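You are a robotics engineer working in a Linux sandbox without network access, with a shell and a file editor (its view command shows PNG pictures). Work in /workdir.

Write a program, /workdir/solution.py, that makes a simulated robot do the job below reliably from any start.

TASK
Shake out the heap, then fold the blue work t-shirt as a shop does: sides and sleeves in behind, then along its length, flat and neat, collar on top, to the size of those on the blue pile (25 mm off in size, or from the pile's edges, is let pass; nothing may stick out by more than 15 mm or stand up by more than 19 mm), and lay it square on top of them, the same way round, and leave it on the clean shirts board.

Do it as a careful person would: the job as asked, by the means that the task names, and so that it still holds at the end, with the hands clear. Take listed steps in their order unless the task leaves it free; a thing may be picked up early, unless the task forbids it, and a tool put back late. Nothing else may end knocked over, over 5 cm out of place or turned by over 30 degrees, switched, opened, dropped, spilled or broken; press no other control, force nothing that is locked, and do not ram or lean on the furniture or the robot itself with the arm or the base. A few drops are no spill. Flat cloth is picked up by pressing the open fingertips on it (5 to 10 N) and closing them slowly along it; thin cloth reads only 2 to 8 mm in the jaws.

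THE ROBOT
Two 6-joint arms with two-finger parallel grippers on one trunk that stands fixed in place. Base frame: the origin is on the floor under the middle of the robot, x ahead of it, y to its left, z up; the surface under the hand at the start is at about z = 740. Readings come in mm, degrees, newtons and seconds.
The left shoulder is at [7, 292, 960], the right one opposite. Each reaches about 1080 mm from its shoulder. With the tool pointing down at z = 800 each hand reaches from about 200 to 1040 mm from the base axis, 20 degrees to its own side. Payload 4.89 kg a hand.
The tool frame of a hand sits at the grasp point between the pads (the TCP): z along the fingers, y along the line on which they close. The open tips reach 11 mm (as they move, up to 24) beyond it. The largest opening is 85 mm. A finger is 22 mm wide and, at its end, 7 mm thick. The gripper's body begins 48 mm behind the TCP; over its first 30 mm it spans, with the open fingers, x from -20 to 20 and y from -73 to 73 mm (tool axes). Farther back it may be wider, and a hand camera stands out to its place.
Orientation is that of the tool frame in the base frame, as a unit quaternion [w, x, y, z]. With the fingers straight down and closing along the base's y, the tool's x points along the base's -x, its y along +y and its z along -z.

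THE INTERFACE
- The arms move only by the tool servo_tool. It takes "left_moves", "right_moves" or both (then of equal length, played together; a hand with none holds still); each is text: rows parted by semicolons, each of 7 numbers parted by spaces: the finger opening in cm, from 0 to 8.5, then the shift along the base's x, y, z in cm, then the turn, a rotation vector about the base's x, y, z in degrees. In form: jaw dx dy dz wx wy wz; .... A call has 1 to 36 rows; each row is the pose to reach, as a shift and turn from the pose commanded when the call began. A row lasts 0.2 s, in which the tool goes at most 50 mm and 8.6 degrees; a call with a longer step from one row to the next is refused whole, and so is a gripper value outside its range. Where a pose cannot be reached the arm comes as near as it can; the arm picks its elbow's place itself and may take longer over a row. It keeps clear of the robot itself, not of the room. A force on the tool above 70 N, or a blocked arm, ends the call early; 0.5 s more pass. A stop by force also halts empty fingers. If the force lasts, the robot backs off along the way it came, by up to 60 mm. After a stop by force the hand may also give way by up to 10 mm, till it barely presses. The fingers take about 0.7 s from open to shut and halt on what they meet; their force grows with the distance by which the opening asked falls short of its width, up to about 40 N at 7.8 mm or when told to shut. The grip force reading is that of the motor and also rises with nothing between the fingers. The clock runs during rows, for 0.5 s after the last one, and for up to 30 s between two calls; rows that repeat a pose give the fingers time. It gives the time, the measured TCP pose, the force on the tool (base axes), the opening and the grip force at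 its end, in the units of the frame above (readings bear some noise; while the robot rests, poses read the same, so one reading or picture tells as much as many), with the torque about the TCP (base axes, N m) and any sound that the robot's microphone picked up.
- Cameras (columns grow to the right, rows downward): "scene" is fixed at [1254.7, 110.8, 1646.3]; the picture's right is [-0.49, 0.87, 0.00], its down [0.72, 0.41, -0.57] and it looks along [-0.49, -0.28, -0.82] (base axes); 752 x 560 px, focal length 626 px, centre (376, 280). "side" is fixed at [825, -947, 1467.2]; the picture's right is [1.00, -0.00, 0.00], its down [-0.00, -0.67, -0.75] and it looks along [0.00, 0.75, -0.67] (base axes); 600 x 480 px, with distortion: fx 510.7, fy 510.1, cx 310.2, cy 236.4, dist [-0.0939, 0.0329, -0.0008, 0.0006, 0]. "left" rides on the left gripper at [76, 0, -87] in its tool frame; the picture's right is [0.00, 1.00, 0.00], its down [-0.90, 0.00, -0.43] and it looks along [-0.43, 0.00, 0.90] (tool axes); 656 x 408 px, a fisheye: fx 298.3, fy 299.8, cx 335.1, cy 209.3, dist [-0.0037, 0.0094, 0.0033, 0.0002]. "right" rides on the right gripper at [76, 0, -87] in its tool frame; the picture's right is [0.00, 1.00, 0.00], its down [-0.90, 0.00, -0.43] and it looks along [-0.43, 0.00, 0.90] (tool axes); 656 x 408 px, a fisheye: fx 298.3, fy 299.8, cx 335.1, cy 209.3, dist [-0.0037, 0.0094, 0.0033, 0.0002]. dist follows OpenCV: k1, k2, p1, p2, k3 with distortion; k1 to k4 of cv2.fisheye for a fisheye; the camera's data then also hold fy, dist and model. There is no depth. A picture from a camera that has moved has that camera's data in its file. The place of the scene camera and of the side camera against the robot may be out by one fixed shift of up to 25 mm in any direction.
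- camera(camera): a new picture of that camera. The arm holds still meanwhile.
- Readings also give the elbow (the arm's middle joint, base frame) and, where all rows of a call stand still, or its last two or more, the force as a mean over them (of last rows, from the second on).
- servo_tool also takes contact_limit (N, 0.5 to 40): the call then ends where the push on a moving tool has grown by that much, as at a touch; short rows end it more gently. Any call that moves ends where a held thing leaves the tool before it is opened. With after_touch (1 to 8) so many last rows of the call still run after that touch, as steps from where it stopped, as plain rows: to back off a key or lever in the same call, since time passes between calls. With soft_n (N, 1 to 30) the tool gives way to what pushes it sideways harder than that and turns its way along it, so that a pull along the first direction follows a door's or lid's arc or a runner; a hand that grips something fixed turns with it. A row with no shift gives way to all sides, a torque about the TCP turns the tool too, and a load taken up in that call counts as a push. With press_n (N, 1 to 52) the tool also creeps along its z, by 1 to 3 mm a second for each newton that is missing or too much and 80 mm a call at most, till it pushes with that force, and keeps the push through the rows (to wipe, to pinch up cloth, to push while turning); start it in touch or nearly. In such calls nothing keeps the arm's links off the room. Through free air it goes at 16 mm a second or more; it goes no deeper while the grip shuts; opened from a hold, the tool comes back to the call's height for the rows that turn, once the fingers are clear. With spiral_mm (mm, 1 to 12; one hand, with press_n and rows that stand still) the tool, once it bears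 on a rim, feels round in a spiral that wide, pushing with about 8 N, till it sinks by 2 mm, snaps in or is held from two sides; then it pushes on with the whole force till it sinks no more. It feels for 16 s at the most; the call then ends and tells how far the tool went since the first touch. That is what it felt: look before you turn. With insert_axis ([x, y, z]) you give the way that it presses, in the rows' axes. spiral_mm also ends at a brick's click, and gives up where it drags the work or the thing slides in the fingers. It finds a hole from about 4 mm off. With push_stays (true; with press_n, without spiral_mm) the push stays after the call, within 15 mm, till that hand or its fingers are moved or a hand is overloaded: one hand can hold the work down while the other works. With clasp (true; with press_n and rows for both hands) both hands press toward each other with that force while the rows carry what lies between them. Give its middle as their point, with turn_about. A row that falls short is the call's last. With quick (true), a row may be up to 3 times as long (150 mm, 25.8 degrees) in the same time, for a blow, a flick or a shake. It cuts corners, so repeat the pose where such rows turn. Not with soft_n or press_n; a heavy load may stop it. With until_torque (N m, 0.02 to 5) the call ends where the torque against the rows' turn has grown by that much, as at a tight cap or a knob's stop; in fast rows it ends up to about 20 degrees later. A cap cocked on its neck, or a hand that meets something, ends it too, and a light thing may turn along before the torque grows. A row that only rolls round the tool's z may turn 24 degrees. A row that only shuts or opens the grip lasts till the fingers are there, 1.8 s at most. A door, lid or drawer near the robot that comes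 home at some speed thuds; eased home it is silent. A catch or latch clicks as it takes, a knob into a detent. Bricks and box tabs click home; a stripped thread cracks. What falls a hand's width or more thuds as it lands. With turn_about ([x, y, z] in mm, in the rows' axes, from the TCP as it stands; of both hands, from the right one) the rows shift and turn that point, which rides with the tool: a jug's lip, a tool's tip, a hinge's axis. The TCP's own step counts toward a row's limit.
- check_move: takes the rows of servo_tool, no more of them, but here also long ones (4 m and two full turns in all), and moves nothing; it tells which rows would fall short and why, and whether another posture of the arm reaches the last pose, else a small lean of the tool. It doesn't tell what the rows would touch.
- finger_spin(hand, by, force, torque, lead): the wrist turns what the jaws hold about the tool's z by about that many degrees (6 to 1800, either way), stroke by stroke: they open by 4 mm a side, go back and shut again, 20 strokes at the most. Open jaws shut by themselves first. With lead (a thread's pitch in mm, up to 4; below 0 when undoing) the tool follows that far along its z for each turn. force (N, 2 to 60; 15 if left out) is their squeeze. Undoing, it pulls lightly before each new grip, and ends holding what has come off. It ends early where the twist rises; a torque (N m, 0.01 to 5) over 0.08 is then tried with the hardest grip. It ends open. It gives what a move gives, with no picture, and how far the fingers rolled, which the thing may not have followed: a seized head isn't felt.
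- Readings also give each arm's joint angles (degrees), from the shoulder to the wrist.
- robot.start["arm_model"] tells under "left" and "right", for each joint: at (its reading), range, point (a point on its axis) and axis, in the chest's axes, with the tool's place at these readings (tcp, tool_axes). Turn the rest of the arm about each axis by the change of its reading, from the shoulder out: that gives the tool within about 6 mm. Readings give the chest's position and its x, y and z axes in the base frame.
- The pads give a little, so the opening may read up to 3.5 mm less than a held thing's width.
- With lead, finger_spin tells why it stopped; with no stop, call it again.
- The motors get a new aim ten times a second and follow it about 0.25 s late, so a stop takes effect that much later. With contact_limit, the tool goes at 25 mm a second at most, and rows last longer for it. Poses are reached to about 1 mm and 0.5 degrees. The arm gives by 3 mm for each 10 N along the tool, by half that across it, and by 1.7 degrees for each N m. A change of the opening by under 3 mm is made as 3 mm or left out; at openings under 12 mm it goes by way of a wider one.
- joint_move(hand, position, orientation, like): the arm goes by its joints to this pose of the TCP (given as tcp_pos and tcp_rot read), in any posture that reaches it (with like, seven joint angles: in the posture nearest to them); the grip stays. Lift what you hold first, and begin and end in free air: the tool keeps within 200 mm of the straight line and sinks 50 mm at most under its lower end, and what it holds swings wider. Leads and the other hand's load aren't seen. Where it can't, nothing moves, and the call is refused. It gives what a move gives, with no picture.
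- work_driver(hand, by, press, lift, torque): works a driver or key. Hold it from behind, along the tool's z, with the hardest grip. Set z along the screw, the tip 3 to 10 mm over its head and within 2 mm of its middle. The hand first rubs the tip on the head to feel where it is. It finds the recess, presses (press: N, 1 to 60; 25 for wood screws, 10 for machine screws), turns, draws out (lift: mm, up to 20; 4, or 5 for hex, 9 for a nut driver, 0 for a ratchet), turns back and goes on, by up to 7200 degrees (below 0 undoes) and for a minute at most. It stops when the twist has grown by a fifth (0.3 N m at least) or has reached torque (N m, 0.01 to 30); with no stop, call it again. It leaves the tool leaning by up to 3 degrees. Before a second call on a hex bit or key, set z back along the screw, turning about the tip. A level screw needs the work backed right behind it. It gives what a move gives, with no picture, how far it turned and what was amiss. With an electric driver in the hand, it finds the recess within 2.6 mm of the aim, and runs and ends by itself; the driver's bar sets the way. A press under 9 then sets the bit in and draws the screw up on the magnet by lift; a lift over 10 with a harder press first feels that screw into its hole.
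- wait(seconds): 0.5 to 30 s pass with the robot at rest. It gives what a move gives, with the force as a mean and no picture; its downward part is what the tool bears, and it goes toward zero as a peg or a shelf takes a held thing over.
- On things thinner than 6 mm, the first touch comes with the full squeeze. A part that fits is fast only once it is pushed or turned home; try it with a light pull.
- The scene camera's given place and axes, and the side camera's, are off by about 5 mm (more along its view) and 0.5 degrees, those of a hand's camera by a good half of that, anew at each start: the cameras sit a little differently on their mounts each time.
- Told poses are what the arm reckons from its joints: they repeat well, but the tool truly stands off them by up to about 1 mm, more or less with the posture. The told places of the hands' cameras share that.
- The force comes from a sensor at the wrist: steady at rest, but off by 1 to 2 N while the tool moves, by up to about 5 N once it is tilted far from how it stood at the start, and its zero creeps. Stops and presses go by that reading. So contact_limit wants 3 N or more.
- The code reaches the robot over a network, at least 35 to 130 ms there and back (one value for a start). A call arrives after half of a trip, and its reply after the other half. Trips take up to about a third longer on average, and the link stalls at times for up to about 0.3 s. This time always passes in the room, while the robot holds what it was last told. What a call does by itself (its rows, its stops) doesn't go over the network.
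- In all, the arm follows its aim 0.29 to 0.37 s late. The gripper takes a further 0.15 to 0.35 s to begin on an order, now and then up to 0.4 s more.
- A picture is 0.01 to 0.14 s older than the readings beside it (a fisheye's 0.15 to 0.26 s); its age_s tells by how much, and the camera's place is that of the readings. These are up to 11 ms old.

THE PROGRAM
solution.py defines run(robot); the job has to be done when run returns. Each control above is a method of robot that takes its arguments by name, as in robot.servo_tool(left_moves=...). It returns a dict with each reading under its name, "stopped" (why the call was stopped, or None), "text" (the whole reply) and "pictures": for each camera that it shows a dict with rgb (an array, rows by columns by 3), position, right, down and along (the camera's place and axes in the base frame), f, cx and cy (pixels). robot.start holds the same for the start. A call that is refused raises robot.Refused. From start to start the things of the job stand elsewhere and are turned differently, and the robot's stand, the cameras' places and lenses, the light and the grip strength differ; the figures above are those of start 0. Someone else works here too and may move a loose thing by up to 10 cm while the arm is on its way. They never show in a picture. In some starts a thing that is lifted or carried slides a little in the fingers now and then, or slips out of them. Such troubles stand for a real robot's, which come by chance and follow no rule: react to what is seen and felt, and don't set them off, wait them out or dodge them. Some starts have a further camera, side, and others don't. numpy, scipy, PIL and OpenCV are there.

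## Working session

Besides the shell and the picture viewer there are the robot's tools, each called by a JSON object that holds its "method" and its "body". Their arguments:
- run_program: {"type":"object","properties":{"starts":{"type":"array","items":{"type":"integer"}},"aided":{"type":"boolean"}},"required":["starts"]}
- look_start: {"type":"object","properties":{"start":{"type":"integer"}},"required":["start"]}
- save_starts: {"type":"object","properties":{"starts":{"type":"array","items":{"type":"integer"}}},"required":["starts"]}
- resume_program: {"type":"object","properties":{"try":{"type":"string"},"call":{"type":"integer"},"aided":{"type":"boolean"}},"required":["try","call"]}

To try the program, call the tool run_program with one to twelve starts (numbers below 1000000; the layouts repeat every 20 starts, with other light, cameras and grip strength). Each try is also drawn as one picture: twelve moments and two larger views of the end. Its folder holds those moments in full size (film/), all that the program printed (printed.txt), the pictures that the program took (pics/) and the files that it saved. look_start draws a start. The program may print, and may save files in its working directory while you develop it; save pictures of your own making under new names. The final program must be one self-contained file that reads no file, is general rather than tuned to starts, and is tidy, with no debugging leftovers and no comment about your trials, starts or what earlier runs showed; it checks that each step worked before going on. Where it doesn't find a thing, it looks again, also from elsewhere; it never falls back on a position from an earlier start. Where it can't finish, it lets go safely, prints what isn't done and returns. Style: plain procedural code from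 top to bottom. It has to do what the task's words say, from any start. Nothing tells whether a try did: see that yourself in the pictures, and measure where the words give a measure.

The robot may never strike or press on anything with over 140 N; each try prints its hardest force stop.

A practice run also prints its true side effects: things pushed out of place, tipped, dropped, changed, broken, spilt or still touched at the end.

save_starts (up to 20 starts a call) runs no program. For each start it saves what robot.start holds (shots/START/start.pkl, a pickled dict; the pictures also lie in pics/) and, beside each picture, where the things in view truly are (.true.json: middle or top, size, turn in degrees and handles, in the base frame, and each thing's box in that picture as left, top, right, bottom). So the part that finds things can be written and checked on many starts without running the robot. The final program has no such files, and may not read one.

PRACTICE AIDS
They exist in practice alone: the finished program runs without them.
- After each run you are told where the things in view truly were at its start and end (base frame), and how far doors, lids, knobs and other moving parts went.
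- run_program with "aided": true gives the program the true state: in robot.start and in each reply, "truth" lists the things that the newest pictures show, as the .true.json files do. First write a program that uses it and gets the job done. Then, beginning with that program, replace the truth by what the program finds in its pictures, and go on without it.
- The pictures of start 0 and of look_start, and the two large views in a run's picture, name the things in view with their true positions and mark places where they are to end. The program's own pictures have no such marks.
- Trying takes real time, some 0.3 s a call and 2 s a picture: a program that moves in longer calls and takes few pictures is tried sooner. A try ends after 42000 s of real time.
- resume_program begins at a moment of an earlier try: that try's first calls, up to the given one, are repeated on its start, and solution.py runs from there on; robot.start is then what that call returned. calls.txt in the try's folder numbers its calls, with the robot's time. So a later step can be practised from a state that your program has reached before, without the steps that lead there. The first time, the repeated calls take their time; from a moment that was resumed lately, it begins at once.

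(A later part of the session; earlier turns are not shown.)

```bash
cd /workdir; sed -n 830,1222p dev/prog.py; cat dev/x11.py; cat dev/mk.sh
```

```text
def spread_further():
    """Look at the shirt and take the next step towards having it flat, front upward and with its
    collar to the left. Once it is, returns the grips at both ends of its near fold line."""
    if holds("right"):
        patch, tone = see_shirt(left=S.hem_y + 470)
    else:
        patch, tone = see_shirt(left=S.hem_y + 540, right=S.hem_y + 110)
    collar, front = find_collar(patch), print_on(patch, tone) is not None
    note("area", area(patch), "front", front, "turns", S.turns)  # DBG
    lengthwise = (area(patch) > 110000 and collar.error < 6.5 and collar.axis[1] < -0.4
                  and collar.middle[1] > S.hem_y + 400)
    shoulder = shoulder_grip(patch, collar, 190) if lengthwise else None
    corner = find_hem_corner(patch, collar) if shoulder and not holds("right") else None
    if corner and front and corner.flaw < 35 and collar.error < 3.2 and area(patch) > 235000:
        half = S.size[1] / 2
        hem = corner.place + (HALF_HEM - half + TAPER / 2) * corner.hem + 18 * corner.side
        return shoulder_grip(patch, collar, half + 8) or shoulder, (hem, azimuth(left_of(corner.hem)))
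    S.turns += 1
    if shoulder and holds("right"):
        pinch(left=shoulder)
        if not front or VAR.get("upend"):
            upend()
        lay_down(580)
        let_go(*HANDS)
    elif corner and S.turns < 7:
        hem = np.maximum(corner.seen + 20 * (corner.hem + corner.side), (S.edge + 22, -np.inf))
        pinch(left=shoulder, right=(hem, 90))
        lay_down(np.clip(np.linalg.norm(hem - shoulder[0]) + 14, 585, 630))
        let_go(*HANDS)
    else:
        S.turns = 0
        lay_down(min(shake_out(patch) - 25, 700))
        let_go("left")
    return None


# ---------------------------------------------------------------- the board

def pile_pose():
    return vec(*S.pile.middle, S.pile.yaw)


def reaching(hand, yaw):
    """The way in which a hand may lean to reach further beside a board with this heading."""
    return heading(yaw - 60 * (hand == "left"))


def beside_board(hand, pose, ends, back, height, lean):
    """A waypoint with the shut fingers beside a long side of the board, or one of its `ends`,
    `back` short of the middle; `pose` is the pile's place and heading."""
    yaw = pose[2] - 90 * ends
    ahead, out = heading(yaw), SIDE[hand] * left_of(heading(yaw))
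    place = pose[:2] + 8 * heading(pose[2]) - back * ahead + (BOARD[ends] / 2 + 27) * out
    return spot(*place, height + 0.08 * lean, yaw - 90 * SIDE[hand], lean * reaching(hand, yaw) - 12 * out)


def plan_shift(goal, ends):
    """As much of the board's way as one clasp allows: its end, where to clasp, and the leans."""
    now = pile_pose()
    for most in (23, 30):
        for share in (1, 0.85, 0.7, 0.55, 0.4, 0.25):
            poses = np.linspace(now, now + share * (goal - now), 5)
            room = [(beside_board(hand, pose, ends, 0, 0, 0)[0] - S.edge - 28) / heading(pose[2] - 90 * ends)[0]
                    for pose in poses for hand in HANDS]
            back = min(BOARD[1 - ends] / 2 - 45, *room)
            leans = [[needed_lean(hand, changed(beside_board(hand, pose, ends, back, 40, 0), -16 * SIDE[hand] * Y),
                                  reaching(hand, pose[2] - 90 * ends), most)
                      for pose in poses] for hand in HANDS]
            if back > -100 and None not in leans[0] + leans[1]:
                return poses[-1], back, dict(zip(HANDS, map(max, leans)))
    raise Setback("the board is out of reach")


def clasp(width):
    """Close in on the board with both hands; returns whether they have it between them."""
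    for _ in range(3):
        gap = np.linalg.norm((here("left") - here("right"))[:2]) - 22 - width
        send({hand: [(0,) * 7] * int(np.clip(gap / 5 + 4, 8, 24)) for hand in HANDS}, press_n=13, clasp=True)
        gap = np.linalg.norm((here("left") - here("right"))[:2]) - 22 - width
        note("clasp gap", round(gap, 1))  # DBG
        if gap < 9:
            break
    return abs(gap) < 14


def shift_board(goal, ends, gap):
    """Clasp the board between both hands and slide it towards this pose, pile and all. The fingers
    come down with this further gap; returns whether they got past the shirts to the board."""
    goal, back, lean = plan_shift(goal, ends)
    now = pile_pose()
    note("shift", now.round(), goal.round(), ends, round(back), lean)  # DBG

    def beside(hand, height):
        out = SIDE[hand] * left_of(heading(now[2] - 90 * ends))
        return changed(beside_board(hand, now, ends, back, height, lean[hand]), np.r_[gap * out, 0])

    move(70, **{hand: [beside(hand, height) for height in (170, S.top + 24)] for hand in HANDS})
    send({hand: [(0, *(beside(hand, 2.7) - here(hand))[:3] * share, 0, 0, 0) for share in (0.5, 1)]
          for hand in HANDS}, contact_limit=8)
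    held = max(here(hand)[2] for hand in HANDS) < 8.5 and clasp(BOARD[ends])
    if held:
        way = np.r_[(goal - now)[:2], 0, 0, 0, (goal - now)[2]]
        count = int(np.clip(np.hypot(np.linalg.norm(way[:2]) / 16, way[5] / 3.5), 8, 30))
        shares = (1 - np.cos(np.linspace(0, np.pi, count + 1)[1:])) / 2
        pivot = np.r_[now[:2] - measured("right")[0][:2], 0]
        send({hand: [(0, *share * way) for share in shares] for hand in HANDS}, turn_about=pivot.tolist())
        S.pile.middle, S.pile.yaw = goal[:2], goal[2]
    out = np.r_[left_of(heading(S.pile.yaw - 90 * ends)), 0]
    move(**{hand: [changed(here(hand), (off + gap) * SIDE[hand] * out + up * Z)
                   for off, up in ((8, 1), (10, 25), (22, 170))] for hand in HANDS})
    return held


def nudge_board(distance):
    """Push the board from its fold end alone, so that no finger is in the way at the other."""
    ahead = np.r_[heading(S.pile.yaw), 0]
    way = beside_board("right", pile_pose(), 1, 0, 2.7, 0)
    move(70, right=[changed(way, up * Z) for up in (170, S.top + 12)])
    move(20, right=[way, changed(way, 16 * ahead), changed(way, (16 + distance) * ahead)])
    move(right=[changed(way, (distance + 4) * ahead + up * Z) for up in (1, 25, 170)])
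    look_at_pile()


def note_outline(level):
    """Look at the shirts on the board, which has not moved: how their outline at this level lies
    against the pile's pose, so that it goes on telling where the board is."""
    box = pile_from_above(over_pile(left=[over_table(400)]), level, S.size[0])
    S.outline = level, np.r_[(box.middle - S.pile.middle) @ axes_of(S.pile.yaw), box.yaw - S.pile.yaw]
    return box


def look_at_pile():
    level, offset = S.outline
    S.pile = pile_from_above(over_pile(left=[over_table(400)]), level, S.size[0])
    S.pile.yaw -= offset[2]
    S.pile.middle -= axes_of(S.pile.yaw) @ offset[:2]


def bring_board(goal, gap, within):
    """Slide the board until the pile stands at this pose, `within` so many mm and degrees. It is
    clasped by its sides while it points away from the robot, and by its ends while it lies across."""
    change = vec(S.edge + 208, -236, 60)
    across = goal[2] > change[2]
    for _ in range(9):
        miss = pile_pose() - goal
        if np.linalg.norm(miss[:2]) < within[0] and abs(miss[2]) < within[1]:
            return
        ends = S.pile.yaw > change[2] + (-5 if across else 4)
        if not shift_board(goal if ends == across else change, int(ends), gap):
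            gap = min(gap + 20, 70)
        look_at_pile()
    raise Setback("the board did not slide into place")


# ---------------------------------------------------------------- folding

def take_fold_line(shoulder, hem):
    """Pinch the near fold line at both ends. At the hem front and back are loose: if the back
    stays on the table, it is pinched again from a wider opening. Returns that opening."""
    grips = {"left": shoulder}
    for opening in (54, 68, 82):
        pinch(**grips, right=(*hem, opening))
        low, grips = here("right"), {}
        move(rest=3, right=[changed(low, 70 * Z)])
        if not lies_under("right", *hem) or opening > 80:
            return opening
        move(right=[changed(low, 5 * Z)])
        let_go("right")


def fold_sides(shoulder, hem):
    """Hang the shirt from one fold line, lay the far side down and fold back over it."""
    span = np.clip(np.linalg.norm(hem[0] - shoulder[0]) + 3, 620, 632)
    note("g span", round(np.linalg.norm(hem[0] - shoulder[0]) + 3))  # DBG
    taken = {"left": 0, "right": (take_fold_line(shoulder, hem) - PINCH) / 2}
    up, out = heading(LANE_YAW), heading(LANE_YAW - 90)
    collar = vec(S.edge + 172, FOLD_Y) + S.size[0] * up
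    hang, lay = {}, {}
    for hand, down, width, spare in (("left", 54, S.size[1], 8), ("right", 54 + span, S.size[1] - TAPER, 0)):
        edge = collar - down * up - width / 2 * out
        points = [(far, height + spare - taken[hand], 0) for far, height in (
            (2 * width - 430, 300), (2 * width - 500, 530), (2 * width - 500, 504),
            (width + 33, width - 17), (width - 60, width - 60))]
        points += [(32 + taken[hand], 36, 35), (14 + taken[hand], 16, 45)]
        ways = [spot(*edge + far * out, height, LANE_YAW - 90 - 90 * SIDE[hand], lean * out)
                for far, height, lean in points]
        ways[0][1] = (ways[0][1] + here(hand)[1]) / 2
        hang[hand], lay[hand] = [changed(here(hand), (80 - here(hand)[2]) * Z)] + ways[:2], ways[2:]
    move(48, rest=5, **hang)
    check_hold(*HANDS)
    peek("scene", "side")  # DBG
    move(35, **lay)
    check_hold(*HANDS)
    let_go(*HANDS, opening=24)


def measure_strip():
    """Check the shirt with its sides folded in. Returns the grips for the fold across it and
    the pose that the pile needs to have at its hem."""
    patch, tone = see_shirt(60, left=FOLD_Y + 230, right=FOLD_Y - 160)
    box, motif = box_of(patch, LANE_YAW), print_on(patch, tone)
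    axis = -heading(box.yaw)
    middle = box.middle - (box.length / 2 - 6) * axis
    if motif is None or np.linalg.norm(motif - middle - 260 * axis) > 70 or abs(box.yaw - LANE_YAW) > 12:
        raise Setback("the shirt does not lie straight with its front up")
    length, width = S.size - (7, 0)
    levels = np.arange(55, SHIRT_LENGTH - 40, 15)
    axis, offset, far, near = follow(patch, middle, axis, levels)
    side, down = left_of(axis), (GRID[patch] - middle) @ axis
    note("strip near", near.round().astype(int).tolist(), "far", far.round().astype(int).tolist(), "length", round(down.max()), "axis", round(azimuth(axis), 1))  # DBG
    if np.abs(far - near - width + TAPER * levels / SHIRT_LENGTH).max() > 26:
        raise Setback("the sides are not folded in evenly")
    centre = middle + offset * side
    chest = centre + 0.58 * length * axis
    pictures = close_views("left", chest - 0.08 * length * axis, azimuth(-axis), 20)
    heights = relief(pictures, chest, azimuth(axis), (0.85 * length, width - 45), np.arange(-6.0, 70, 2))[1]
    note("strip heights", np.percentile(heights, [10, 50, 99]))  # DBG
    if np.ptp(np.percentile(heights, (50, 99))) > 22:
        raise Setback("the sides do not lie flat behind")
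    fold, inset = middle + length * axis, VAR.get("inset", 22)
    grips = {"left": fold + (np.interp(length, levels, far) - inset) * side,
             "right": fold + (np.interp(length, levels, near) + 27) * side}
    grips["right"][0] = max(grips["right"][0], S.edge + 26)
    place = centre + (down.max() + 46 + length / 2) * axis
    return SimpleNamespace(grips=grips, centre=centre + length * axis, axis=axis,
                           pile=vec(min(place[0], S.edge + 115), place[1], azimuth(-axis)))


def fold_onto_pile(strip):
    """Pinch the shirt's edges at the fold and draw it along, so that the hem end rolls under the
    chest. Over the pile it is carried high and laid down, or it would drag the top shirt along."""
    az = azimuth(-strip.axis) - 90
    pinch(left=(strip.grips["left"], az, PINCH, -8), right=(strip.grips["right"], az + 19, PINCH, 20))
    end = S.pile.middle + axes_of(S.pile.yaw) @ (VAR.get("short", 11) - S.size[0] / 2, VAR.get("shift", 0))
    way = np.linalg.norm(end - strip.centre)
    H, (tx, ly, tw, hz) = VAR.get("H", 200), VAR.get("end", (0, 14, 19, 26))
    paths = {hand: [] for hand in HANDS}
    for gone, height, toe, dodge, late in ((10, 40, 1, 3, 0), (90, 115, 1, 22, 0), (250, 120, 0.8, 16, 0),
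                                           (way - H, S.top + H, 0.3, 15, 0), (way - 0.47 * H, S.top + 0.5 * H, 0, 14, 0.5),
                                           (way - 45, S.top + 50, 0, 14, 0.8), (way, S.top + 26, 0, 14, 1)):
        share = gone / way
        angle = share * (S.pile.yaw - 90 - az + VAR.get("steer", -1))
        for hand, twist, lean, dz in (("left", 0, -8 * toe * heading(az), 0),
                                      ("right", 19 + late * (tw - 19), (10 * toe + late * tx) * heading(az)
                                       - (dodge + late * (ly - 14)) * strip.axis, late * (hz - 26))):
            arm = axes_of(angle) @ (strip.grips[hand] - strip.centre)
            place = strip.centre + share * (end - strip.centre) + arm
            paths[hand].append(spot(*place, height + dz, az + twist + angle, lean))
    if VAR.get("stops"):  # DBG
        for n in (4, 1):  # DBG
            move(35, **{hand: path[:n] for hand, path in paths.items()}); peek("scene", "side")  # DBG
            paths = {hand: path[n:] for hand, path in paths.items()}  # DBG
    move(35, **paths)
    check_hold(*HANDS)
    peek("scene", "side")  # DBG
    let_go(*HANDS, opening=30)
    move(60, left=[changed(here("left"), 90 * Z), over_table(400)], right=[changed(here("right"), 90 * Z)])


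def pat(place, height):
    """Press the shirt down at this place, gently."""
    move(70, right=[spot(*place, height + up, S.pile.yaw, jaw=VAR.get("patjaw", 24)) for up in (90, 6)])
    send({"right": [(S.jaw["right"], 0, 0, -down, 0, 0, 0) for down in (25, 50)]}, contact_limit=7)
    if VAR.get("spread"):  # DBG
        work_jaws({"right": np.linspace(S.jaw["right"], S.jaw["right"] + VAR["spread"], 4)[[1, 2, 3, 3, 3]]})  # DBG
    move(right=[changed(here("right"), 70 * Z)])


def stack_relief():
    """The stacked shirt's surface: places along and across the pile, and levels."""
    pile = S.pile
    points, heights = relief(close_views("right", pile.middle, pile.yaw, S.top + 20), pile.middle,
                             pile.yaw, S.size + 80, S.rim + np.arange(0.0, 90, 2))
    note("stack heights", np.percentile(heights, [10, 50, 90, 99, 100]), "rim", S.rim)  # DBG
    peek("scene")  # DBG
    return (points - pile.middle) @ axes_of(pile.yaw), heights


def check_stack():
    """Pat down what stands up, and measure the shirt against the pile under it."""
    pile = S.pile
    places, heights = stack_relief()
    for patjaw, spread in VAR.get("pats", ((24, 0),) * 3):
        if heights.max() - np.median(heights) < VAR.get("flat", 13):
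            break
        VAR.update(patjaw=patjaw, spread=spread)  # DBG
        high = places[heights > heights.max() - 3]
        place = high[np.linalg.norm(high - np.median(high, axis=0), axis=1).argmin()]
        note("pat", place.round(), patjaw, spread)  # DBG
        pat(pile.middle + axes_of(pile.yaw) @ np.clip(place, 30 - S.size / 2, S.size / 2 - 30), heights.max() + 4)
        places, heights = stack_relief()
    level = np.median(heights)
    stack = note_outline(level - 10)
    own = np.percentile(places[heights > level - 12], (0.3, 99.7), axis=0)
    rim = (rim_of(stack.patch) - pile.middle) @ axes_of(pile.yaw)
    note("own", own.T.round().tolist(), "rim", rim.min(axis=0).round(), rim.max(axis=0).round(), "outline", S.outline[1].round(1))  # DBG
    if level < S.rim + 17 or stack.print is None or (stack.print - pile.middle) @ heading(pile.yaw) > 0:
        raise Setback("the shirt does not lie on the pile with its front up")
    if heights.max() - level > VAR.get("reject", 19):
        raise Setback("the shirt does not lie flat")
    if np.max(np.abs(rim) - S.size / 2) > VAR.get("reject", 26):
        raise Setback("the shirt does not lie square on the pile")


# ---------------------------------------------------------------- the job

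def put_down():
    """Lower what the hands still hold onto the table, let go and take them out of the way."""
    holding = [hand for hand in HANDS if holds(hand)]
    for hand in [hand for hand in HANDS if hand not in holding] + holding[1:]:
        if S.jaw[hand] < 85 or here(hand)[2] < 380:
            let_go(hand, opening=85, back=70)
        way = changed(here(hand), (0, 120 * SIDE[hand], max(200 - here(hand)[2], 0)))
        if holding or here(hand)[2] < 380:
            move(60, **{hand: [way, over_table(60 + 500 * SIDE[hand])]})
    for hand in holding[:1]:
        way = changed(here(hand), max(420 - here(hand)[2], 0) * Z)
        move(60, **{hand: [way] + [spot(S.edge + x, 230, height, -45 * SIDE[hand])
                                   for x, height in ((130, max(way[2], 600)), (250, 330), (220, 120))]})
        let_go(hand, opening=85, back=70)
        move(60, **{hand: [over_table(60 + 300 * SIDE[hand])]})


def clear_away():
    """Put down what is held; if the arms cannot do that, the hands at least open."""
    try:
        put_down()
    except Setback:
        S.last = S.robot.servo_tool(left_moves="8.5 0 0 1 0 0 0", right_moves="8.5 0 0 1 0 0 0")
        S.jaw = dict.fromkeys(HANDS, 85.0)


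def fold_lengthwise():
    """Go on until the shirt lies front upward with its sides folded in behind."""
    while S.last["t"] < PATIENCE:
        try:
            grips = spread_further()
            if grips:
                S.turns = 0
                fold_sides(*grips)
                return measure_strip()
        except Setback as setback:
            print(f"Another try: {setback}.")
            note("SETBACK", setback)  # DBG
            S.setbacks += 1
            clear_away()
    raise Setback("the shirt did not come to lie flat with its sides folded in")


def stack_shirt(strip):
    """Fold the shirt onto the pile. If that goes wrong and there is time, take it off again."""
    try:
        fold_onto_pile(strip)
        check_stack()
        return True
    except Setback as setback:
        if S.last["t"] > PATIENCE - 120:
            raise
        print(f"Another try: {setback}.")
        note("SETBACK", setback)  # DBG
    if here("right")[1] < S.pile.middle[1] + 100 and not any(map(holds, HANDS)):
        pinch(right=(S.pile.middle - 60 * heading(S.pile.yaw), S.pile.yaw - 90, PINCH, 0, S.top + 20))
    put_down()
    note_outline(S.rim)
    return False


def run(robot):
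    S.robot, S.last = robot, robot.start
    S.jaw, S.mount = dict.fromkeys(HANDS, 85.0), dict.fromkeys(HANDS, np.zeros(6))
    S.edge, S.turns, S.setbacks = 590.0, 0, 0
    begin(robot)  # DBG
    try:
        measure_pile()
        done = False
        while not done:
            strip = fold_lengthwise()
            VAR['real'] = VAR.get('real', 1e9) + 1800  # DBG
            look_at_pile()
            home = pile_pose()
            try:
                bring_board(strip.pile, 0, (13, 3))
                nudge_board(24)
                done = stack_shirt(strip)
            finally:
                if any(map(holds, HANDS)):
                    put_down()
                bring_board(home, 12, (18, 6))
        print("The shirt lies folded on the pile.")
    except Setback as setback:
        print(f"Not done: {setback}.")
        note("NOT DONE", setback)  # DBG
        clear_away()
def variant(k):
    A=((24,0),(0,0),(10,30)); B=((10,30),(24,0),(10,30)); C=((0,0),(0,0),(50,0)); L=(18,45,19,20); M=(18,45,8,20)
    return dict(real=2.45*3600,reject=60,flat=12,**{
     263:dict(H=200,stops=1,pats=A), 264:dict(H=165,end=L,pats=B), 268:dict(H=130,stops=1,end=M,pats=C), 269:dict(H=200,end=L,pats=B),
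     271:dict(H=165,stops=1,pats=C), 272:dict(H=130,pats=A), 274:dict(H=200,stops=1,end=M,pats=C), 278:dict(H=165,end=M,pats=A),
     266:dict(H=165,stops=1,end=L,pats=A), 277:dict(H=200,pats=B), 276:dict(H=130,stops=1,end=L,pats=B), 273:dict(H=165,pats=B)}[k])
#!/bin/sh
# mk.sh [extra.py]: development build of solution.py
cd /workdir; cat dev/prog.py dev/dbg.py $1 > solution.py
```

```bash
cd /workdir; cat dev/dbg.py; cat dev/lg.sh; cat dev/story.py; cat dev/final.py; cat dev/pics.py
```

```text
# ---- development helpers
import time, traceback, os
IDS={0: (556, 70, 587), 1: (554, 85, 508), 2: (601, 135, 620), 3: (548, 121, 538), 4: (550, 106, 518), 5: (589, 113, 600), 6: (553, 97, 572), 7: (550, 106, 518), 8: (538, 156, 585), 9: (650, 181, 572), 10: (592, 139, 568), 11: (549, 111, 548), 12: (605, 155, 549), 13: (556, 73, 569), 14: (549, 115, 664), 15: (541, 148, 538), 16: (540, 153, 517), 17: (557, 63, 504), 18: (576, 174, 699), 19: (554, 86, 647)}
VAR={}; D=SimpleNamespace(n=0,im=None,k=0,file=None,limit=1e9,tr=None)
class Enough(BaseException): pass
def begin(robot):
    D.t0=time.time(); D.file=open('log.txt','w'); D.cpu=time.process_time()
    name=os.path.basename(os.getcwd()); D.start=int(name.split('start')[1]) if 'start' in name else 0
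    VAR.update(variant(D.start)); note(name,VAR,time.strftime('%H:%M:%S'))
def note(*a): print('     ',*a,file=D.file,flush=True)
def log(tag='',cam=None):
    import inspect
    D.n+=1; r={**S.last,**(cam or {})}; who='>'.join(f.function for f in inspect.stack(0)[2:5][::-1] if f.function not in('run','work','<listcomp>','<module>','send'))
    extra=[l for l in r['text'].split('\n') if not l.startswith(('t:','left_','right_','chest','left joints','right joints','truth'))] if 'photo' not in str(tag) else []
    if cam: print(f"{D.n:3d} {tag}",file=D.file,flush=True)
    else: print(f"{D.n:3d} [{time.time()-D.t0:5.0f}s t={r['t']:.1f}] {who} {tag or ''}", *(f"{h[0]}:{np.round(here(h)[:6]).astype(int).tolist()} F{np.round(r[h+'_wrist_force'],1).tolist()} w{r[h+'_width']} g{r[h+'_finger_force']:.0f}".replace(', ',',') for h in HANDS),*extra,file=D.file,flush=True)
    t=r.get('truth') or []; t=t['things'] if isinstance(t,dict) else t
    for x in t:
        if 'own_corners' in x and 'photo' in str(tag): note('   T',str(np.array(x['own_corners']+[x['neck']]).astype(int).tolist()).replace(', ',','),x['lies_open'],x['top_z'],np.array(x['centre']).astype(int).tolist(),np.array(x.get('corners',[0])).astype(int).tolist())
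    pl=[(x.get('centre') or x.get('top'))+[x['yaw']] for x in t if 'own_corners' not in x and 'yaw' in x]
    if pl and 'photo' in str(tag) and pl!=getattr(D,'pl',0): D.pl=pl; note('   P',str(np.array(pl).round().astype(int).tolist()).replace(', ',','))
    if r['t']>VAR.get('limit',1e9) or time.time()-D.t0>VAR.get('real',1e9): raise Enough()
def peek(*cams):
    for c in cams:
        if c in S.robot.start['pictures'] or c!='side':
            try: log('photo '+c,S.robot.camera(camera=c))
            except S.robot.Refused: pass
def show(tone,patch):
    D.k+=1; D.name=f'map{D.k:02d}_{D.n:03d}.png'; D.im=np.ascontiguousarray(np.clip(tone[...,::-1]*160,0,255).astype(np.uint8))
    cv2.drawContours(D.im,cv2.findContours(np.uint8(patch),cv2.RETR_EXTERNAL,cv2.CHAIN_APPROX_NONE)[0],-1,(0,255,255),1); mark()
def glance(tone,found):
    D.k+=1; im=np.ascontiguousarray(np.clip(tone[...,::-1]**.6*220,0,255).astype(np.uint8))
    for f in found: cv2.drawContours(im,cv2.findContours(np.uint8(f),cv2.RETR_EXTERNAL,cv2.CHAIN_APPROX_NONE)[0],-1,(0,255,255),1)
    D.side=im[::-1,::-1]; cv2.imwrite(f'tip{D.k:02d}_{D.n:03d}.png',D.side)
def chart(H):
    D.k+=1; m=np.nanmedian(H); im=cv2.applyColorMap(np.uint8(np.clip((np.nan_to_num(H)-m+20)/45,0,1)*255),cv2.COLORMAP_TURBO); im[np.isnan(H)]=0
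    cv2.imwrite(f'high{D.k:02d}_{D.n:03d}.png',im[::-1,::-1])
def mark(*pts,size=3):
    if D.im is None: return
    for p in pts: cv2.circle(D.im,tuple(int(round(v)) for v in ((p-CORNER)/CELL)[::-1]),size,(0,0,255),-1)
    cv2.imwrite(D.name,D.im[::-1,::-1])
def study(p,hand):
    if not VAR.get('study',1): return
    o=OTHER[hand]; move(75,**{o:[over_table(450*SIDE[o])],hand:[changed(here(hand),(0,0,max(0,200-here(hand)[2])))]}); peek('scene','side')
    for dx,dy in ((-70,0),(50,0),(-10,120),(-10,-120))[:VAR.get('views',4)]:
        move(75,rest=2,**{hand:[spot(min(p[0]+dx,900),p[1]+dy-40*SIDE[hand]*0,250,-90*SIDE[hand],jaw=85)]}); peek(hand)
def extra():
    if not VAR.get('pat'): return
    a=heading(S.pile.yaw); o=left_of(a)
    for u,v in ((-130,118),(-130,-118),(0,-118),(0,118)):
        p=S.pile.middle+u*a+v*o
        move(70,right=[spot(*p,S.top+up,S.pile.yaw-90,jaw=60) for up in (75,35)])
        send({'right':[(60,0,0,-d,0,0,0) for d in (20,42)]},contact_limit=6); move(right=[changed(here('right'),60*Z)]); peek('right')
    study(S.pile.middle,'right')
def variant(k): return {}
work=run
def run(robot):
    try: work(robot)
    except Enough: note('time limit')
    except Exception: note(traceback.format_exc()); print(traceback.format_exc()[-300:])
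    note('end',time.strftime('%H:%M:%S'),'cpu',round(time.process_time()-D.cpu,1))
## shirt geometry (fitted): hem 475, length 650 from collar chord; (lateral,down): neck pt (78,0), shoulder seam (208,65), sleeve tip (372,177), cuff low (288,293), armpit (225,265). truth sleeve corner is 30 mm in from tip.
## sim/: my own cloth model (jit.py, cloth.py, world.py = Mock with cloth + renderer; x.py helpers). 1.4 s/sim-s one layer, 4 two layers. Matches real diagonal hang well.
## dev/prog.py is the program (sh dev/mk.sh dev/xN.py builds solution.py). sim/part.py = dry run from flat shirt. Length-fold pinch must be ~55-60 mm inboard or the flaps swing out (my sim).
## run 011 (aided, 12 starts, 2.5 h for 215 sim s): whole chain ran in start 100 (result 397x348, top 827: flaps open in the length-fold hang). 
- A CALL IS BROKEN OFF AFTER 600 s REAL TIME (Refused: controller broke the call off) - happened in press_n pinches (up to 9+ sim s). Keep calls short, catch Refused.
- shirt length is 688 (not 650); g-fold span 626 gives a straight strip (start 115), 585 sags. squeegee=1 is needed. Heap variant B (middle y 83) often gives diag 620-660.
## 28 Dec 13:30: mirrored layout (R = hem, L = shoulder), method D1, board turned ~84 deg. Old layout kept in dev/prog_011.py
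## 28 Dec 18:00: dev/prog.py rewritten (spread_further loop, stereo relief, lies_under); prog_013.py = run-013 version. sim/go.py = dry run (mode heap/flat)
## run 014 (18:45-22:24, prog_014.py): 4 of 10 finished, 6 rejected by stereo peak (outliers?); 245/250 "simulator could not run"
## run 015 started 22:57 (prog_015.py, x11.py)
#!/bin/sh
# lg.sh log [from] [to]: short form of a log
grep -v -e ' photo ' -e ' T \[\[' -e close_views $1 | sed -e "s/{'quick': True}//" -e 's/\[ *[0-9]*s t=/[/' -e 's/ F\[[^]]*\]//g' -e 's/ g[0-9]*//g' | cut -c1-${W:-170} | sed -n "${2:-1},${3:-400}p"
"""story.py log: the mid-air grasps and lays, with the corners' places relative to the gripped end"""
import sys,re,json,numpy as np
for f in sys.argv[1:]:
    print('==',f); T=None; last=''
    for l in open(f):
        if ' T [[' in l: T=np.array(json.loads(l.split('T ')[1].split(' ')[0])); 
        m=re.search(r'end \[\s*(\S+)\s+(\S+)\s+(\S+)\s*\]',l)
        if m:
            e=np.array([float(v) for v in m.groups()]); print('   end',e.astype(int),' '.join(f"{n}{(p-e).astype(int).tolist()}".replace(' ','') for n,p in zip(('h1','h2','s1','s2','neck'),T)))
        elif 'take_lowest>work_jaws' in l or 'grab_heap>work_jaws' in l: print('     ',re.findall(r't=\S+',l)[0],'grab' if 'grab' in l else '',re.findall(r' w[\d.]+ g\d+',l))
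        elif 'length ' in l and 'strip' not in l or 'SETBACK' in l: print(l.rstrip())
        elif 'collar [' in l: print(l.rstrip(),' '.join(f"{n}{p.tolist()}".replace(' ','') for n,p in zip(('h1','h2','s1','s2','neck'),T)))
        elif 'lay_down>shake' in l: print('     ',re.findall(r't=\S+ \S+',l)[0],re.findall(r'F\S+ w\S+',l))
"""final.py RUN: last height chart and overhead picture of each stacked shirt, with the true pile drawn in"""
import sys,re,glob; sys.path.insert(0,'/workdir/dev'); from pics import *
G,S=program(); globals().update({k:G[k] for k in('heading','left_of','redraw','TABLE','axes_of','corrected')})
tiles=[]
for d in sorted(glob.glob(f'/workdir/runs/{sys.argv[1]}_*')):
    txt=open(d+'/log.txt').read()
    if ' own [[' not in txt: continue
    head,tail=txt.rsplit(' own [[',1); L=listing(d); n=int(re.findall(r'(\d+) photo right',head)[-1]); f=[f for a,w,f in L if a==n][0]
    mount=np.array(re.search(r'mount \[([^\]]*)\]',txt)[1].split(),float)
    P=[json.loads(p) for p in re.findall(r' P (\S+)',head)]; top=[p for q in P for p in q if p[2]==778][-1]; mid=np.array(top[:2],float); yaw=top[3]+90
    T=re.findall(r' T (\S+) (\S+) (\S+) (\[.*?\]) (.*)',head)[-1]; C=(np.array(json.loads(T[4]))[:,:2]-mid)@axes_of(yaw); own=(np.array(json.loads(T[0]))[:,:2]-mid)@axes_of(yaw)
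    along,across=np.meshgrid(np.arange(-225,226,1.),np.arange(-185,186,1.),indexing='ij')
    plane=mid+along[...,None]*heading(yaw)+across[...,None]*left_of(heading(yaw))
    rgb=np.uint8(np.clip(redraw(corrected(load(f),mount),np.dstack([plane,np.full(along.shape,800.)]))[...,::-1]*1.2,0,255))
    cv2.rectangle(rgb,(185-143,225-186),(185+143,225+186),(0,255,255),1)
    for p in C: cv2.circle(rgb,(int(185+p[1]),int(225+p[0])),3,(0,0,255),-1)
    for p in own: cv2.circle(rgb,(int(185+p[1]),int(225+p[0])),3,(0,255,0),-1)
    hi=cv2.resize(cv2.imread(sorted(glob.glob(d+'/high*.png'))[-1]),(371,451))
    t=np.vstack([rgb[::-1,::-1],hi]).copy(); cv2.putText(t,f'{d[-3:]} top {T[2]}',(3,14),0,.55,(0,0,255),2); tiles.append(t)
    est=[l for l in re.findall(r'pile (\d+) \[\s*(\S+)\s+(\S+?)\s*\] (\S+) (\d+) (\d+)',head)][-2]; e=np.array(est[1:4],float)
    print(d[-3:],'top',T[2],'corners',C.round().astype(int).tolist(),'neck',own[4].round(),'pile est err',((e[:2]-mid)@axes_of(yaw)).round(1),round(e[2]-yaw,1),est[4:])
tiles+=[np.zeros_like(tiles[0])]*(-len(tiles)%5)
cv2.imwrite('/workdir/v/a.png',np.vstack([np.hstack(tiles[i:i+5]) for i in range(0,len(tiles),5)]))
"""pics.py: the saved pictures of a run, each with the log line of the move before it"""
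import glob,json,re,cv2,numpy as np
def load(f):
    p=json.load(open(f[:-4]+'.json')); p['rgb']=cv2.imread(f)[:,:,::-1].copy(); p['position']=np.array(p['position']); p['frame']=np.array([p['right'],p['down'],p['along']]); return p
def listing(d):
    F=[f for f in sorted(glob.glob(d+'/pics/*.png')) if '/000_' not in f]; out=[]; last=''; it=iter(F)
    for l in open(d+'/log.txt'):
        m=re.match(r'\s*(\d+) photo (\w+)',l)
        if m:
            f=next(it,None)
            if f is None: break
            assert f.endswith(m[2]+'.png'),(f,l); out.append((int(m[1]),last,f))
        elif re.match(r'\s*\d+ \[',l): last=l.split('] ')[1].split(' ')[0]
    return out
def program():
    G={}; exec(open('/workdir/dev/prog.py').read(),G)
    for n in('note','show','mark','chart','glance','peek'): G[n]=lambda *a,**k:None
    G['VAR']={}; return G,G['S']
```

```bash
cd /workdir; python3 dev/story.py runs/015_*/printed.txt 2>&1 | cut -c1-420 | head -150
```

```text
== runs/015_start263/printed.txt
== runs/015_start264/printed.txt
== runs/015_start266/printed.txt
== runs/015_start268/printed.txt
== runs/015_start269/printed.txt
== runs/015_start271/printed.txt
== runs/015_start272/printed.txt
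== runs/015_start273/printed.txt
== runs/015_start274/printed.txt
== runs/015_start276/printed.txt
== runs/015_start277/printed.txt
== runs/015_start278/printed.txt
```

```bash
cd /workdir; for k in 266 269 278 276; do echo "=== $k"; grep -E 'collar \[|area |length |SETBACK|hem corner|g span|under|strip |lay_down>shake|upend|pinch>send|work_jaws.*take_lowest|take_lowest>work' runs/015_start$k/log.txt | sed -e "s/{'quick': True}//" | cut -c1-230; done
```

```text
=== 266
      collar [848. 196. -84.] error 3.19
      area 53912.5 front False turns 0
 27 [  746s t=40.1] shake_out>take_lowest>work_jaws  l:[592,-63,342,-35,73,-52] F[0.5,-0.1,-0.8] w2.4 g21 r:[647,-100,730,45,28,16] F[-0.9,0.5,-0.2] w4.8 g20
      length 394
 38 [ 1346s t=62.5] shake_out>take_lowest>work_jaws  l:[648,99,930,-45,60,-33] F[0.2,-0.9,-2.0] w2.4 g20 r:[593,99,207,35,74,52] F[-1.5,1.0,0.8] w2.4 g21
      length 726
 40 [ 1496s t=68.3] spread_further>lay_down>shake  l:[588,610,590,-90,0,0] F[-0.4,-0.6,-0.8] w2.4 g21 r:[588,-90,590,90,2,1] F[0.1,1.1,0.0] w2.4 g21
      collar [759. 474. -45.] error 1.24
      area 206975.0 front False turns 0
 49 [ 2573s t=95.2] spread_further>upend>move  l:[656,170,879,-45,51,-22] F[0.9,-0.9,-1.4] w4.0 g5 r:[658,-15,340,90,0,60] F[-1.9,0.1,1.0] w2.4 g20
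 50 [ 2676s t=98.2] spread_further>upend>shake  l:[657,170,879,-45,52,-22] F[0.3,-1.2,-2.0] w4.0 g5 r:[658,-15,340,90,0,60] F[-1.5,-0.4,1.5] w2.4 g21
 53 [ 2888s t=103.5] spread_further>lay_down>shake  l:[587,490,590,-90,0,0] F[-0.9,-1.2,-0.4] w4.0 g5 r:[588,-90,590,90,2,1] F[-0.1,1.9,-0.1] w2.4 g21
      collar [868. 531. -83.] error 1.29
      area 171431.25 front True turns 1
 73 [ 4566s t=150.1] shake_out>take_lowest>work_jaws  l:[648,100,930,-45,60,-33] F[0.3,-0.7,-1.8] w6.4 g6 r:[659,-10,274,35,73,52] F[-2.3,1.2,0.7] w0.0 g17
 81 [ 5097s t=163.3] shake_out>take_lowest>work_jaws  l:[647,100,930,-45,59,-32] F[0.4,-0.1,-1.1] w6.4 g6 r:[718,13,284,35,74,51] F[-1.7,1.3,1.1] w3.2 g21
      length 656
 83 [ 5333s t=169.8] spread_further>lay_down>shake  l:[587,540,591,-90,0,0] F[-0.7,-0.7,-0.8] w4.8 g21 r:[588,-90,591,90,2,1] F[-0.2,1.0,0.1] w3.2 g21
      collar [711. 448. -47.] error 2.08
      area 228437.5 front False turns 0
 92 [ 6353s t=197.5] spread_further>upend>move  l:[657,170,879,-45,51,-22] F[-0.4,-0.4,-0.2] w0.0 g16 r:[658,-15,340,90,0,60] F[-1.4,0.5,0.5] w3.2 g20 stopped in row 16 (left hand): the held thing left the tool; the commanded pose
 93 [ 6401s t=199.1] spread_further>upend>move  l:[657,170,880,-45,52,-22] F[0.2,-0.2,-0.3] w0.0 g17 r:[658,-15,340,90,0,60] F[-1.1,0.2,0.8] w3.2 g21
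 94 [ 6494s t=202.1] spread_further>upend>shake  l:[658,170,879,-45,52,-22] F[0.2,-0.8,-0.5] w0.0 g17 r:[657,-15,340,90,0,60] F[-1.6,-0.2,0.6] w3.2 g21
      SETBACK the left hand lost the cloth
      collar [700. 120.  92.] error 4.94
      area 60087.5 front False turns 1
116 [ 7359s t=247.8] shake_out>take_lowest>work_jaws  l:[625,-80,210,-35,74,-52] F[-0.5,-1.2,-1.0] w4.4 g21 r:[648,-100,730,45,28,16] F[-0.2,0.9,0.3] w1.6 g21
      length 521
131 [ 7867s t=273.7] shake_out>take_lowest>work_jaws  l:[648,99,930,-45,59,-33] F[0.3,-1.4,-1.5] w4.4 g20 r:[614,54,517,35,74,52] F[-1.2,1.1,1.0] w3.6 g21
      length 417
142 [ 8307s t=298.5] shake_out>take_lowest>work_jaws  l:[690,-187,239,-35,73,-52] F[-0.1,0.1,-0.9] w4.8 g5 r:[647,-100,930,45,60,32] F[-1.0,1.6,0.2] w3.2 g21
      length 698
144 [ 8498s t=306.8] spread_further>lay_down>shake  l:[587,583,591,-90,0,0] F[-0.2,-0.1,-0.7] w4.8 g5 r:[588,-90,590,90,2,1] F[0.1,1.2,-0.1] w3.2 g21
      collar [1002.  -53.   57.] error 5.16
      area 149537.5 front False turns 0
=== 269
      collar [721.  46.   5.] error 5.16
      area 53156.25 front False turns 0
 27 [  885s t=43.8] shake_out>take_lowest>work_jaws  l:[615,-93,344,-35,74,-52] F[0.2,0.9,-1.4] w3.0 g5 r:[655,-100,729,45,29,15] F[-0.9,-0.1,-1.8] w5.3 g22
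      length 387
 38 [ 1390s t=64.7] shake_out>take_lowest>work_jaws  l:[655,100,930,-45,60,-33] F[0.3,0.8,-1.8] w2.7 g4 r:[660,44,202,35,74,51] F[-1.5,0.1,-1.5] w2.3 g23
      length 730
 40 [ 1545s t=70.5] spread_further>lay_down>shake  l:[595,610,590,-90,0,0] F[-0.4,-0.8,-1.5] w2.7 g4 r:[595,-90,590,90,3,1] F[-0.5,0.6,-1.0] w2.3 g22
      collar [715. 453. -41.] error 0.7
      area 232168.75 front False turns 0
 49 [ 2632s t=98.9] spread_further>upend>move  l:[664,170,879,-45,52,-22] F[0.3,0.4,-1.7] w2.7 g3 r:[666,-15,340,90,0,60] F[-1.2,1.7,-0.9] w2.3 g23
 50 [ 2731s t=102.0] spread_further>upend>shake  l:[665,170,880,-45,53,-21] F[0.4,-0.1,-1.8] w2.7 g2 r:[665,-15,340,90,0,60] F[-1.2,1.8,-1.3] w2.3 g23
 53 [ 2901s t=107.4] spread_further>lay_down>shake  l:[595,490,589,-90,0,0] F[-0.5,-1.6,-0.9] w1.9 g23 r:[595,-90,589,90,3,2] F[-0.4,0.9,-0.7] w2.3 g23
      collar [1011. -126.   99.] error 5.5
      area 276131.25 front True turns 1
 73 [ 4254s t=152.8] shake_out>take_lowest>work_jaws  l:[655,100,930,-45,60,-33] F[0.7,0.3,-2.0] w4.9 g4 r:[659,36,277,35,74,52] F[-1.7,-0.7,-1.5] w2.3 g23
      length 656
 75 [ 4475s t=158.7] spread_further>lay_down>shake  l:[595,541,590,-90,0,0] F[0.0,-0.5,-1.4] w4.9 g3 r:[595,-90,590,90,3,2] F[-0.4,0.8,-0.8] w2.3 g23
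      collar [1064.  478.  186.] error 5.34
      area 243425.0 front False turns 0
 95 [ 5904s t=210.3] shake_out>take_lowest>work_jaws  l:[655,100,930,-45,61,-32] F[0.7,0.0,-1.6] w3.4 g7 r:[661,20,233,35,74,51] F[-2.0,-0.7,-1.4] w2.7 g22
      length 702
 97 [ 6076s t=216.3] spread_further>lay_down>shake  l:[595,587,591,-90,0,0] F[0.1,-0.7,-1.3] w3.4 g6 r:[595,-89,591,90,2,2] F[-0.4,0.1,-1.2] w2.7 g23
      collar [691. 464. -39.] error 1.08
      area 239850.0 front True turns 0
107 [ 7015s t=245.6] spread_further>lay_down>shake  l:[594,490,590,-90,0,0] F[-0.5,-0.3,-1.6] w4.2 g8 r:[595,-90,590,90,3,2] F[-0.5,0.2,-1.1] w2.7 g23
      collar [878. 544. -89.] error 2.3
      area 266225.0 front False turns 1
      hem corner [ 755. -122.] [ 753. -123.] hem 17 side 114 from collar 678 flaw 25
118 [ 7552s t=274.9] spread_further>lay_down>shake  l:[595,506,590,-90,0,0] F[0.0,-1.3,-1.4] w2.3 g5 r:[595,-91,590,90,3,1] F[-0.1,0.0,-0.6] w2.3 g5
      collar [878. 558. -88.] error 2.27
      area 294137.5 front True turns 2
      hem corner [635. -98.] [ 620. -103.] hem -1 side 89 from collar 710 flaw 15
      g span 604
      under 0.02 [0.05 0.06 0.07 0.09]
      strip near [-145, -145, -143, -142, -140, -138, -135, -135, -133, -130, -130, -129, -128, -127, -128, -128, -127, -126, -126, -126, -128, -128, -128, -128, -128, -126, -126, -124, -121, -122, -121, -120, -121, -122, -122, -1
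      strip heights [10. 14. 30.]
=== 278
      collar [847. 197. -84.] error 3.31
      area 53375.0 front False turns 0
 27 [  988s t=44.7] shake_out>take_lowest>work_jaws  l:[605,-85,339,-35,74,-51] F[3.3,-1.8,2.4] w3.2 g6 r:[653,-100,730,45,29,16] F[-1.0,-1.6,-3.3] w4.9 g25
      length 395
 38 [ 1587s t=68.7] shake_out>take_lowest>work_jaws  l:[653,99,930,-45,60,-32] F[3.4,-0.7,1.0] w3.2 g5 r:[644,150,203,35,74,52] F[-2.6,-3.1,-0.4] w3.2 g6
      length 729
 40 [ 1758s t=74.4] spread_further>lay_down>shake  l:[593,610,590,-90,0,0] F[-0.1,0.0,-0.9] w2.7 g5 r:[593,-90,590,90,3,1] F[0.0,0.6,-1.0] w3.2 g6
      collar [714. 446. -38.] error 1.17
      area 220031.25 front False turns 0
 49 [ 2686s t=97.2] spread_further>upend>move  l:[662,170,879,-45,52,-22] F[2.9,-0.9,-0.7] w4.1 g24 r:[663,-15,341,90,0,60] F[-2.2,0.4,4.6] w3.2 g6
 50 [ 2795s t=100.0] spread_further>upend>shake  l:[662,169,879,-45,52,-22] F[3.4,-0.9,-0.7] w4.1 g24 r:[663,-15,341,90,0,60] F[-2.0,-0.2,3.4] w3.2 g6
 53 [ 2973s t=105.2] spread_further>lay_down>shake  l:[592,490,590,-90,0,0] F[-0.1,-0.7,-1.4] w4.1 g25 r:[593,-89,589,90,2,1] F[0.4,1.6,-1.0] w3.2 g6
      collar [861. 530. -85.] error 1.87
      area 277418.75 front True turns 1
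      hem corner [ 745. -155.] [ 736. -154.] hem 15 side 117 from collar 696 flaw 16
      g span 594
      under 0.02 [0.07 0.07 0.08 0.1 ]
      strip near [-145, -145, -143, -141, -142, -140, -137, -135, -133, -130, -128, -126, -124, -124, -124, -123, -125, -125, -126, -127, -125, -120, -118, -118, -116, -114, -114, -114, -115, -117, -118, -118, -118, -117, -115, -1
      SETBACK the sides are not folded in evenly
      collar [815. 728. -95.] error 1.9
      area 177106.25 front True turns 0
      hem corner [612.  60.] [613.  62.] hem -9 side 84 from collar 696 flaw 16
 80 [ 5147s t=169.9] spread_further>lay_down>shake  l:[593,540,590,-90,0,0] F[0.1,-0.5,-1.6] w3.5 g25 r:[592,-91,589,90,2,1] F[0.0,0.4,-0.9] w3.5 g4
      collar [924. 554. -83.] error 4.56
      area 257243.75 front False turns 1
      hem corner [662.  12.] [661.  14.] hem -27 side 73 from collar 601 flaw 63
 91 [ 6019s t=201.3] spread_further>lay_down>shake  l:[592,495,588,-90,0,0] F[-0.1,-0.2,-1.4] w2.4 g24 r:[593,-90,589,90,2,1] F[-0.3,0.8,-0.9] w4.3 g3
      collar [881. 521. -78.] error 1.31
      area 254387.5 front True turns 2
      hem corner [620. -28.] [609. -27.] hem -14 side 73 from collar 612 flaw 58
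102 [ 6823s t=231.1] spread_further>lay_down>shake  l:[592,495,589,-90,0,0] F[0.2,0.0,-1.5] w2.7 g25 r:[592,-89,589,90,2,1] F[-0.4,0.7,-0.6] w3.5 g6
      collar [865. 531. -78.] error 0.78
      area 255143.75 front False turns 3
      hem corner [705. -52.] [673. -55.] hem -8 side 83 from collar 617 flaw 78
113 [ 7557s t=261.8] spread_further>lay_down>shake  l:[592,495,589,-90,0,0] F[0.0,0.4,-1.1] w4.1 g7 r:[593,-90,589,90,2,2] F[0.2,0.3,-1.5] w2.4 g25
      collar [858. 516. -72.] error 1.54
      area 239468.75 front True turns 4
133 [ 8107s t=305.5] shake_out>take_lowest>work_jaws  l:[653,99,930,-45,60,-33] F[3.3,-1.1,1.0] w3.2 g25 r:[700,114,239,36,73,52] F[-2.5,-3.3,-0.2] w4.3 g25
      length 692
135 [ 8227s t=311.0] spread_further>lay_down>shake  l:[592,578,590,-90,1,0] F[-0.5,-0.3,-0.9] w3.2 g25 r:[592,-90,590,90,3,2] F[-0.2,0.7,-0.9] w4.1 g25
      collar [1095.   27. -173.] error 4.84
      area 119206.25 front False turns 0
=== 276
      collar [ 951.   94. -149.] error 4.18
      area 45181.25 front False turns 0
 27 [  772s t=41.8] shake_out>take_lowest>work_jaws  l:[604,-171,319,-35,74,-51] F[-2.5,-1.9,-1.6] w2.7 g9 r:[650,-100,730,45,29,16] F[-0.7,0.8,-0.8] w3.9 g43
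      length 420
 38 [ 1318s t=61.4] shake_out>take_lowest>work_jaws  l:[650,100,930,-45,60,-32] F[-1.6,-1.3,-3.2] w2.7 g8 r:[639,61,219,35,74,51] F[-0.9,0.0,1.8] w2.4 g43
      length 713
 40 [ 1488s t=66.9] spread_further>lay_down>shake  l:[590,598,591,-90,0,0] F[0.1,-0.5,-1.1] w2.7 g9 r:[590,-90,591,90,2,1] F[0.3,0.5,-0.8] w2.4 g42
      collar [684. 448. -41.] error 1.48
      area 233456.25 front True turns 0
 50 [ 2485s t=90.9] spread_further>lay_down>shake  l:[590,490,590,-90,0,0] F[0.1,-0.8,-1.4] w3.6 g43 r:[591,-90,590,90,2,1] F[-0.1,0.6,-1.1] w2.4 g43
      collar [873. 553. -91.] error 2.19
      area 292331.25 front False turns 1
      hem corner [ 645. -115.] [ 641. -115.] hem 0 side 92 from collar 707 flaw 10
 61 [ 3514s t=120.8] spread_further>lay_down>shake  l:[590,512,590,-90,0,0] F[0.0,-0.4,-0.9] w4.5 g13 r:[590,-89,589,90,2,1] F[-0.1,0.1,-1.0] w3.6 g12
      collar [857. 561. -89.] error 2.31
      area 295650.0 front True turns 2
      hem corner [ 638. -122.] [ 636. -119.] hem 1 side 92 from collar 715 flaw 6
      g span 616
      under 0.3 [0.05 0.06 0.07 0.28]
      strip near [-142, -139, -140, -138, -138, -136, -134, -132, -130, -130, -128, -126, -127, -126, -127, -127, -126, -127, -127, -127, -125, -126, -126, -126, -127, -125, -126, -126, -124, -124, -125, -125, -125, -124, -125, -1
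      strip heights [ 2. 10. 26.]
```

```bash
cd /workdir; for k in 266 269 278 276; do ls runs/015_start$k/map*.png | xargs -n1 basename | tr '\n' ' '; echo; done; cat dev/mont.py; python3 - <<'E'
import cv2,glob,numpy as np,re
rows=[]
for k in (266,269,278):
    fs=sorted(glob.glob(f'runs/015_start{k}/map*.png'))[3:11]
    t=[]
    for f in fs:
        im=cv2.imread(f)[:, 0:420]; im=cv2.resize(im,None,fx=0.8,fy=0.8); cv2.putText(im,f'{k} {f[-10:-4]}',(3,14),0,.5,(0,0,255),1); t.append(im)
    t+=[np.zeros_like(t[0])]*(8-len(t))
    rows+= [np.hstack(t[:4]),np.hstack(t[4:])]
cv2.imwrite('v/a.png',np.vstack(rows))
E
```

```text
map01_002.png map02_004.png map04_012.png map05_015.png map10_045.png map11_059.png map16_088.png map17_102.png map26_149.png 
map01_002.png map02_004.png map04_012.png map05_015.png map10_045.png map11_059.png map14_080.png map17_102.png map18_113.png map19_124.png map20_137.png map22_147.png map23_154.png map24_161.png map25_168.png map26_173.png map29_206.png map30_213.png map31_220.png map32_227.png 
map01_002.png map02_004.png map04_012.png map05_015.png map10_045.png map11_059.png map12_072.png map13_075.png map14_086.png map15_097.png map16_108.png map17_119.png map20_140.png 
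map01_002.png map02_004.png map04_012.png map05_015.png map10_045.png map11_056.png map12_067.png map13_080.png map15_090.png map16_097.png map17_104.png map18_109.png map23_172.png map24_179.png map25_186.png 
import sys,cv2,numpy as np,glob
def mont(files,out,cols=4,w=450,rot=False):
    ims=[]
    for f in files:
        im=cv2.imread(f) if isinstance(f,str) else f
        if rot: im=np.ascontiguousarray(np.rot90(im,rot))
        im=cv2.resize(im,(w,int(im.shape[0]*w/im.shape[1])),interpolation=cv2.INTER_AREA)
        if isinstance(f,str): cv2.putText(im,f.replace('runs/','').replace('pics/','').replace('film/','').replace('.png','').replace('_start','s'),(3,12),0,.42,(0,0,255),1)
        ims.append(im)
    H=max(i.shape[0] for i in ims); ims=[np.pad(i,((0,H-i.shape[0]),(0,0),(0,0))) for i in ims]
    while len(ims)%cols: ims.append(ims[0]*0)
    cv2.imwrite(out,np.vstack([np.hstack(ims[k:k+cols]) for k in range(0,len(ims),cols)]))
if __name__=='__main__':
    mont(sys.argv[5:],sys.argv[1],int(sys.argv[2]),int(sys.argv[3]),int(sys.argv[4]))
```

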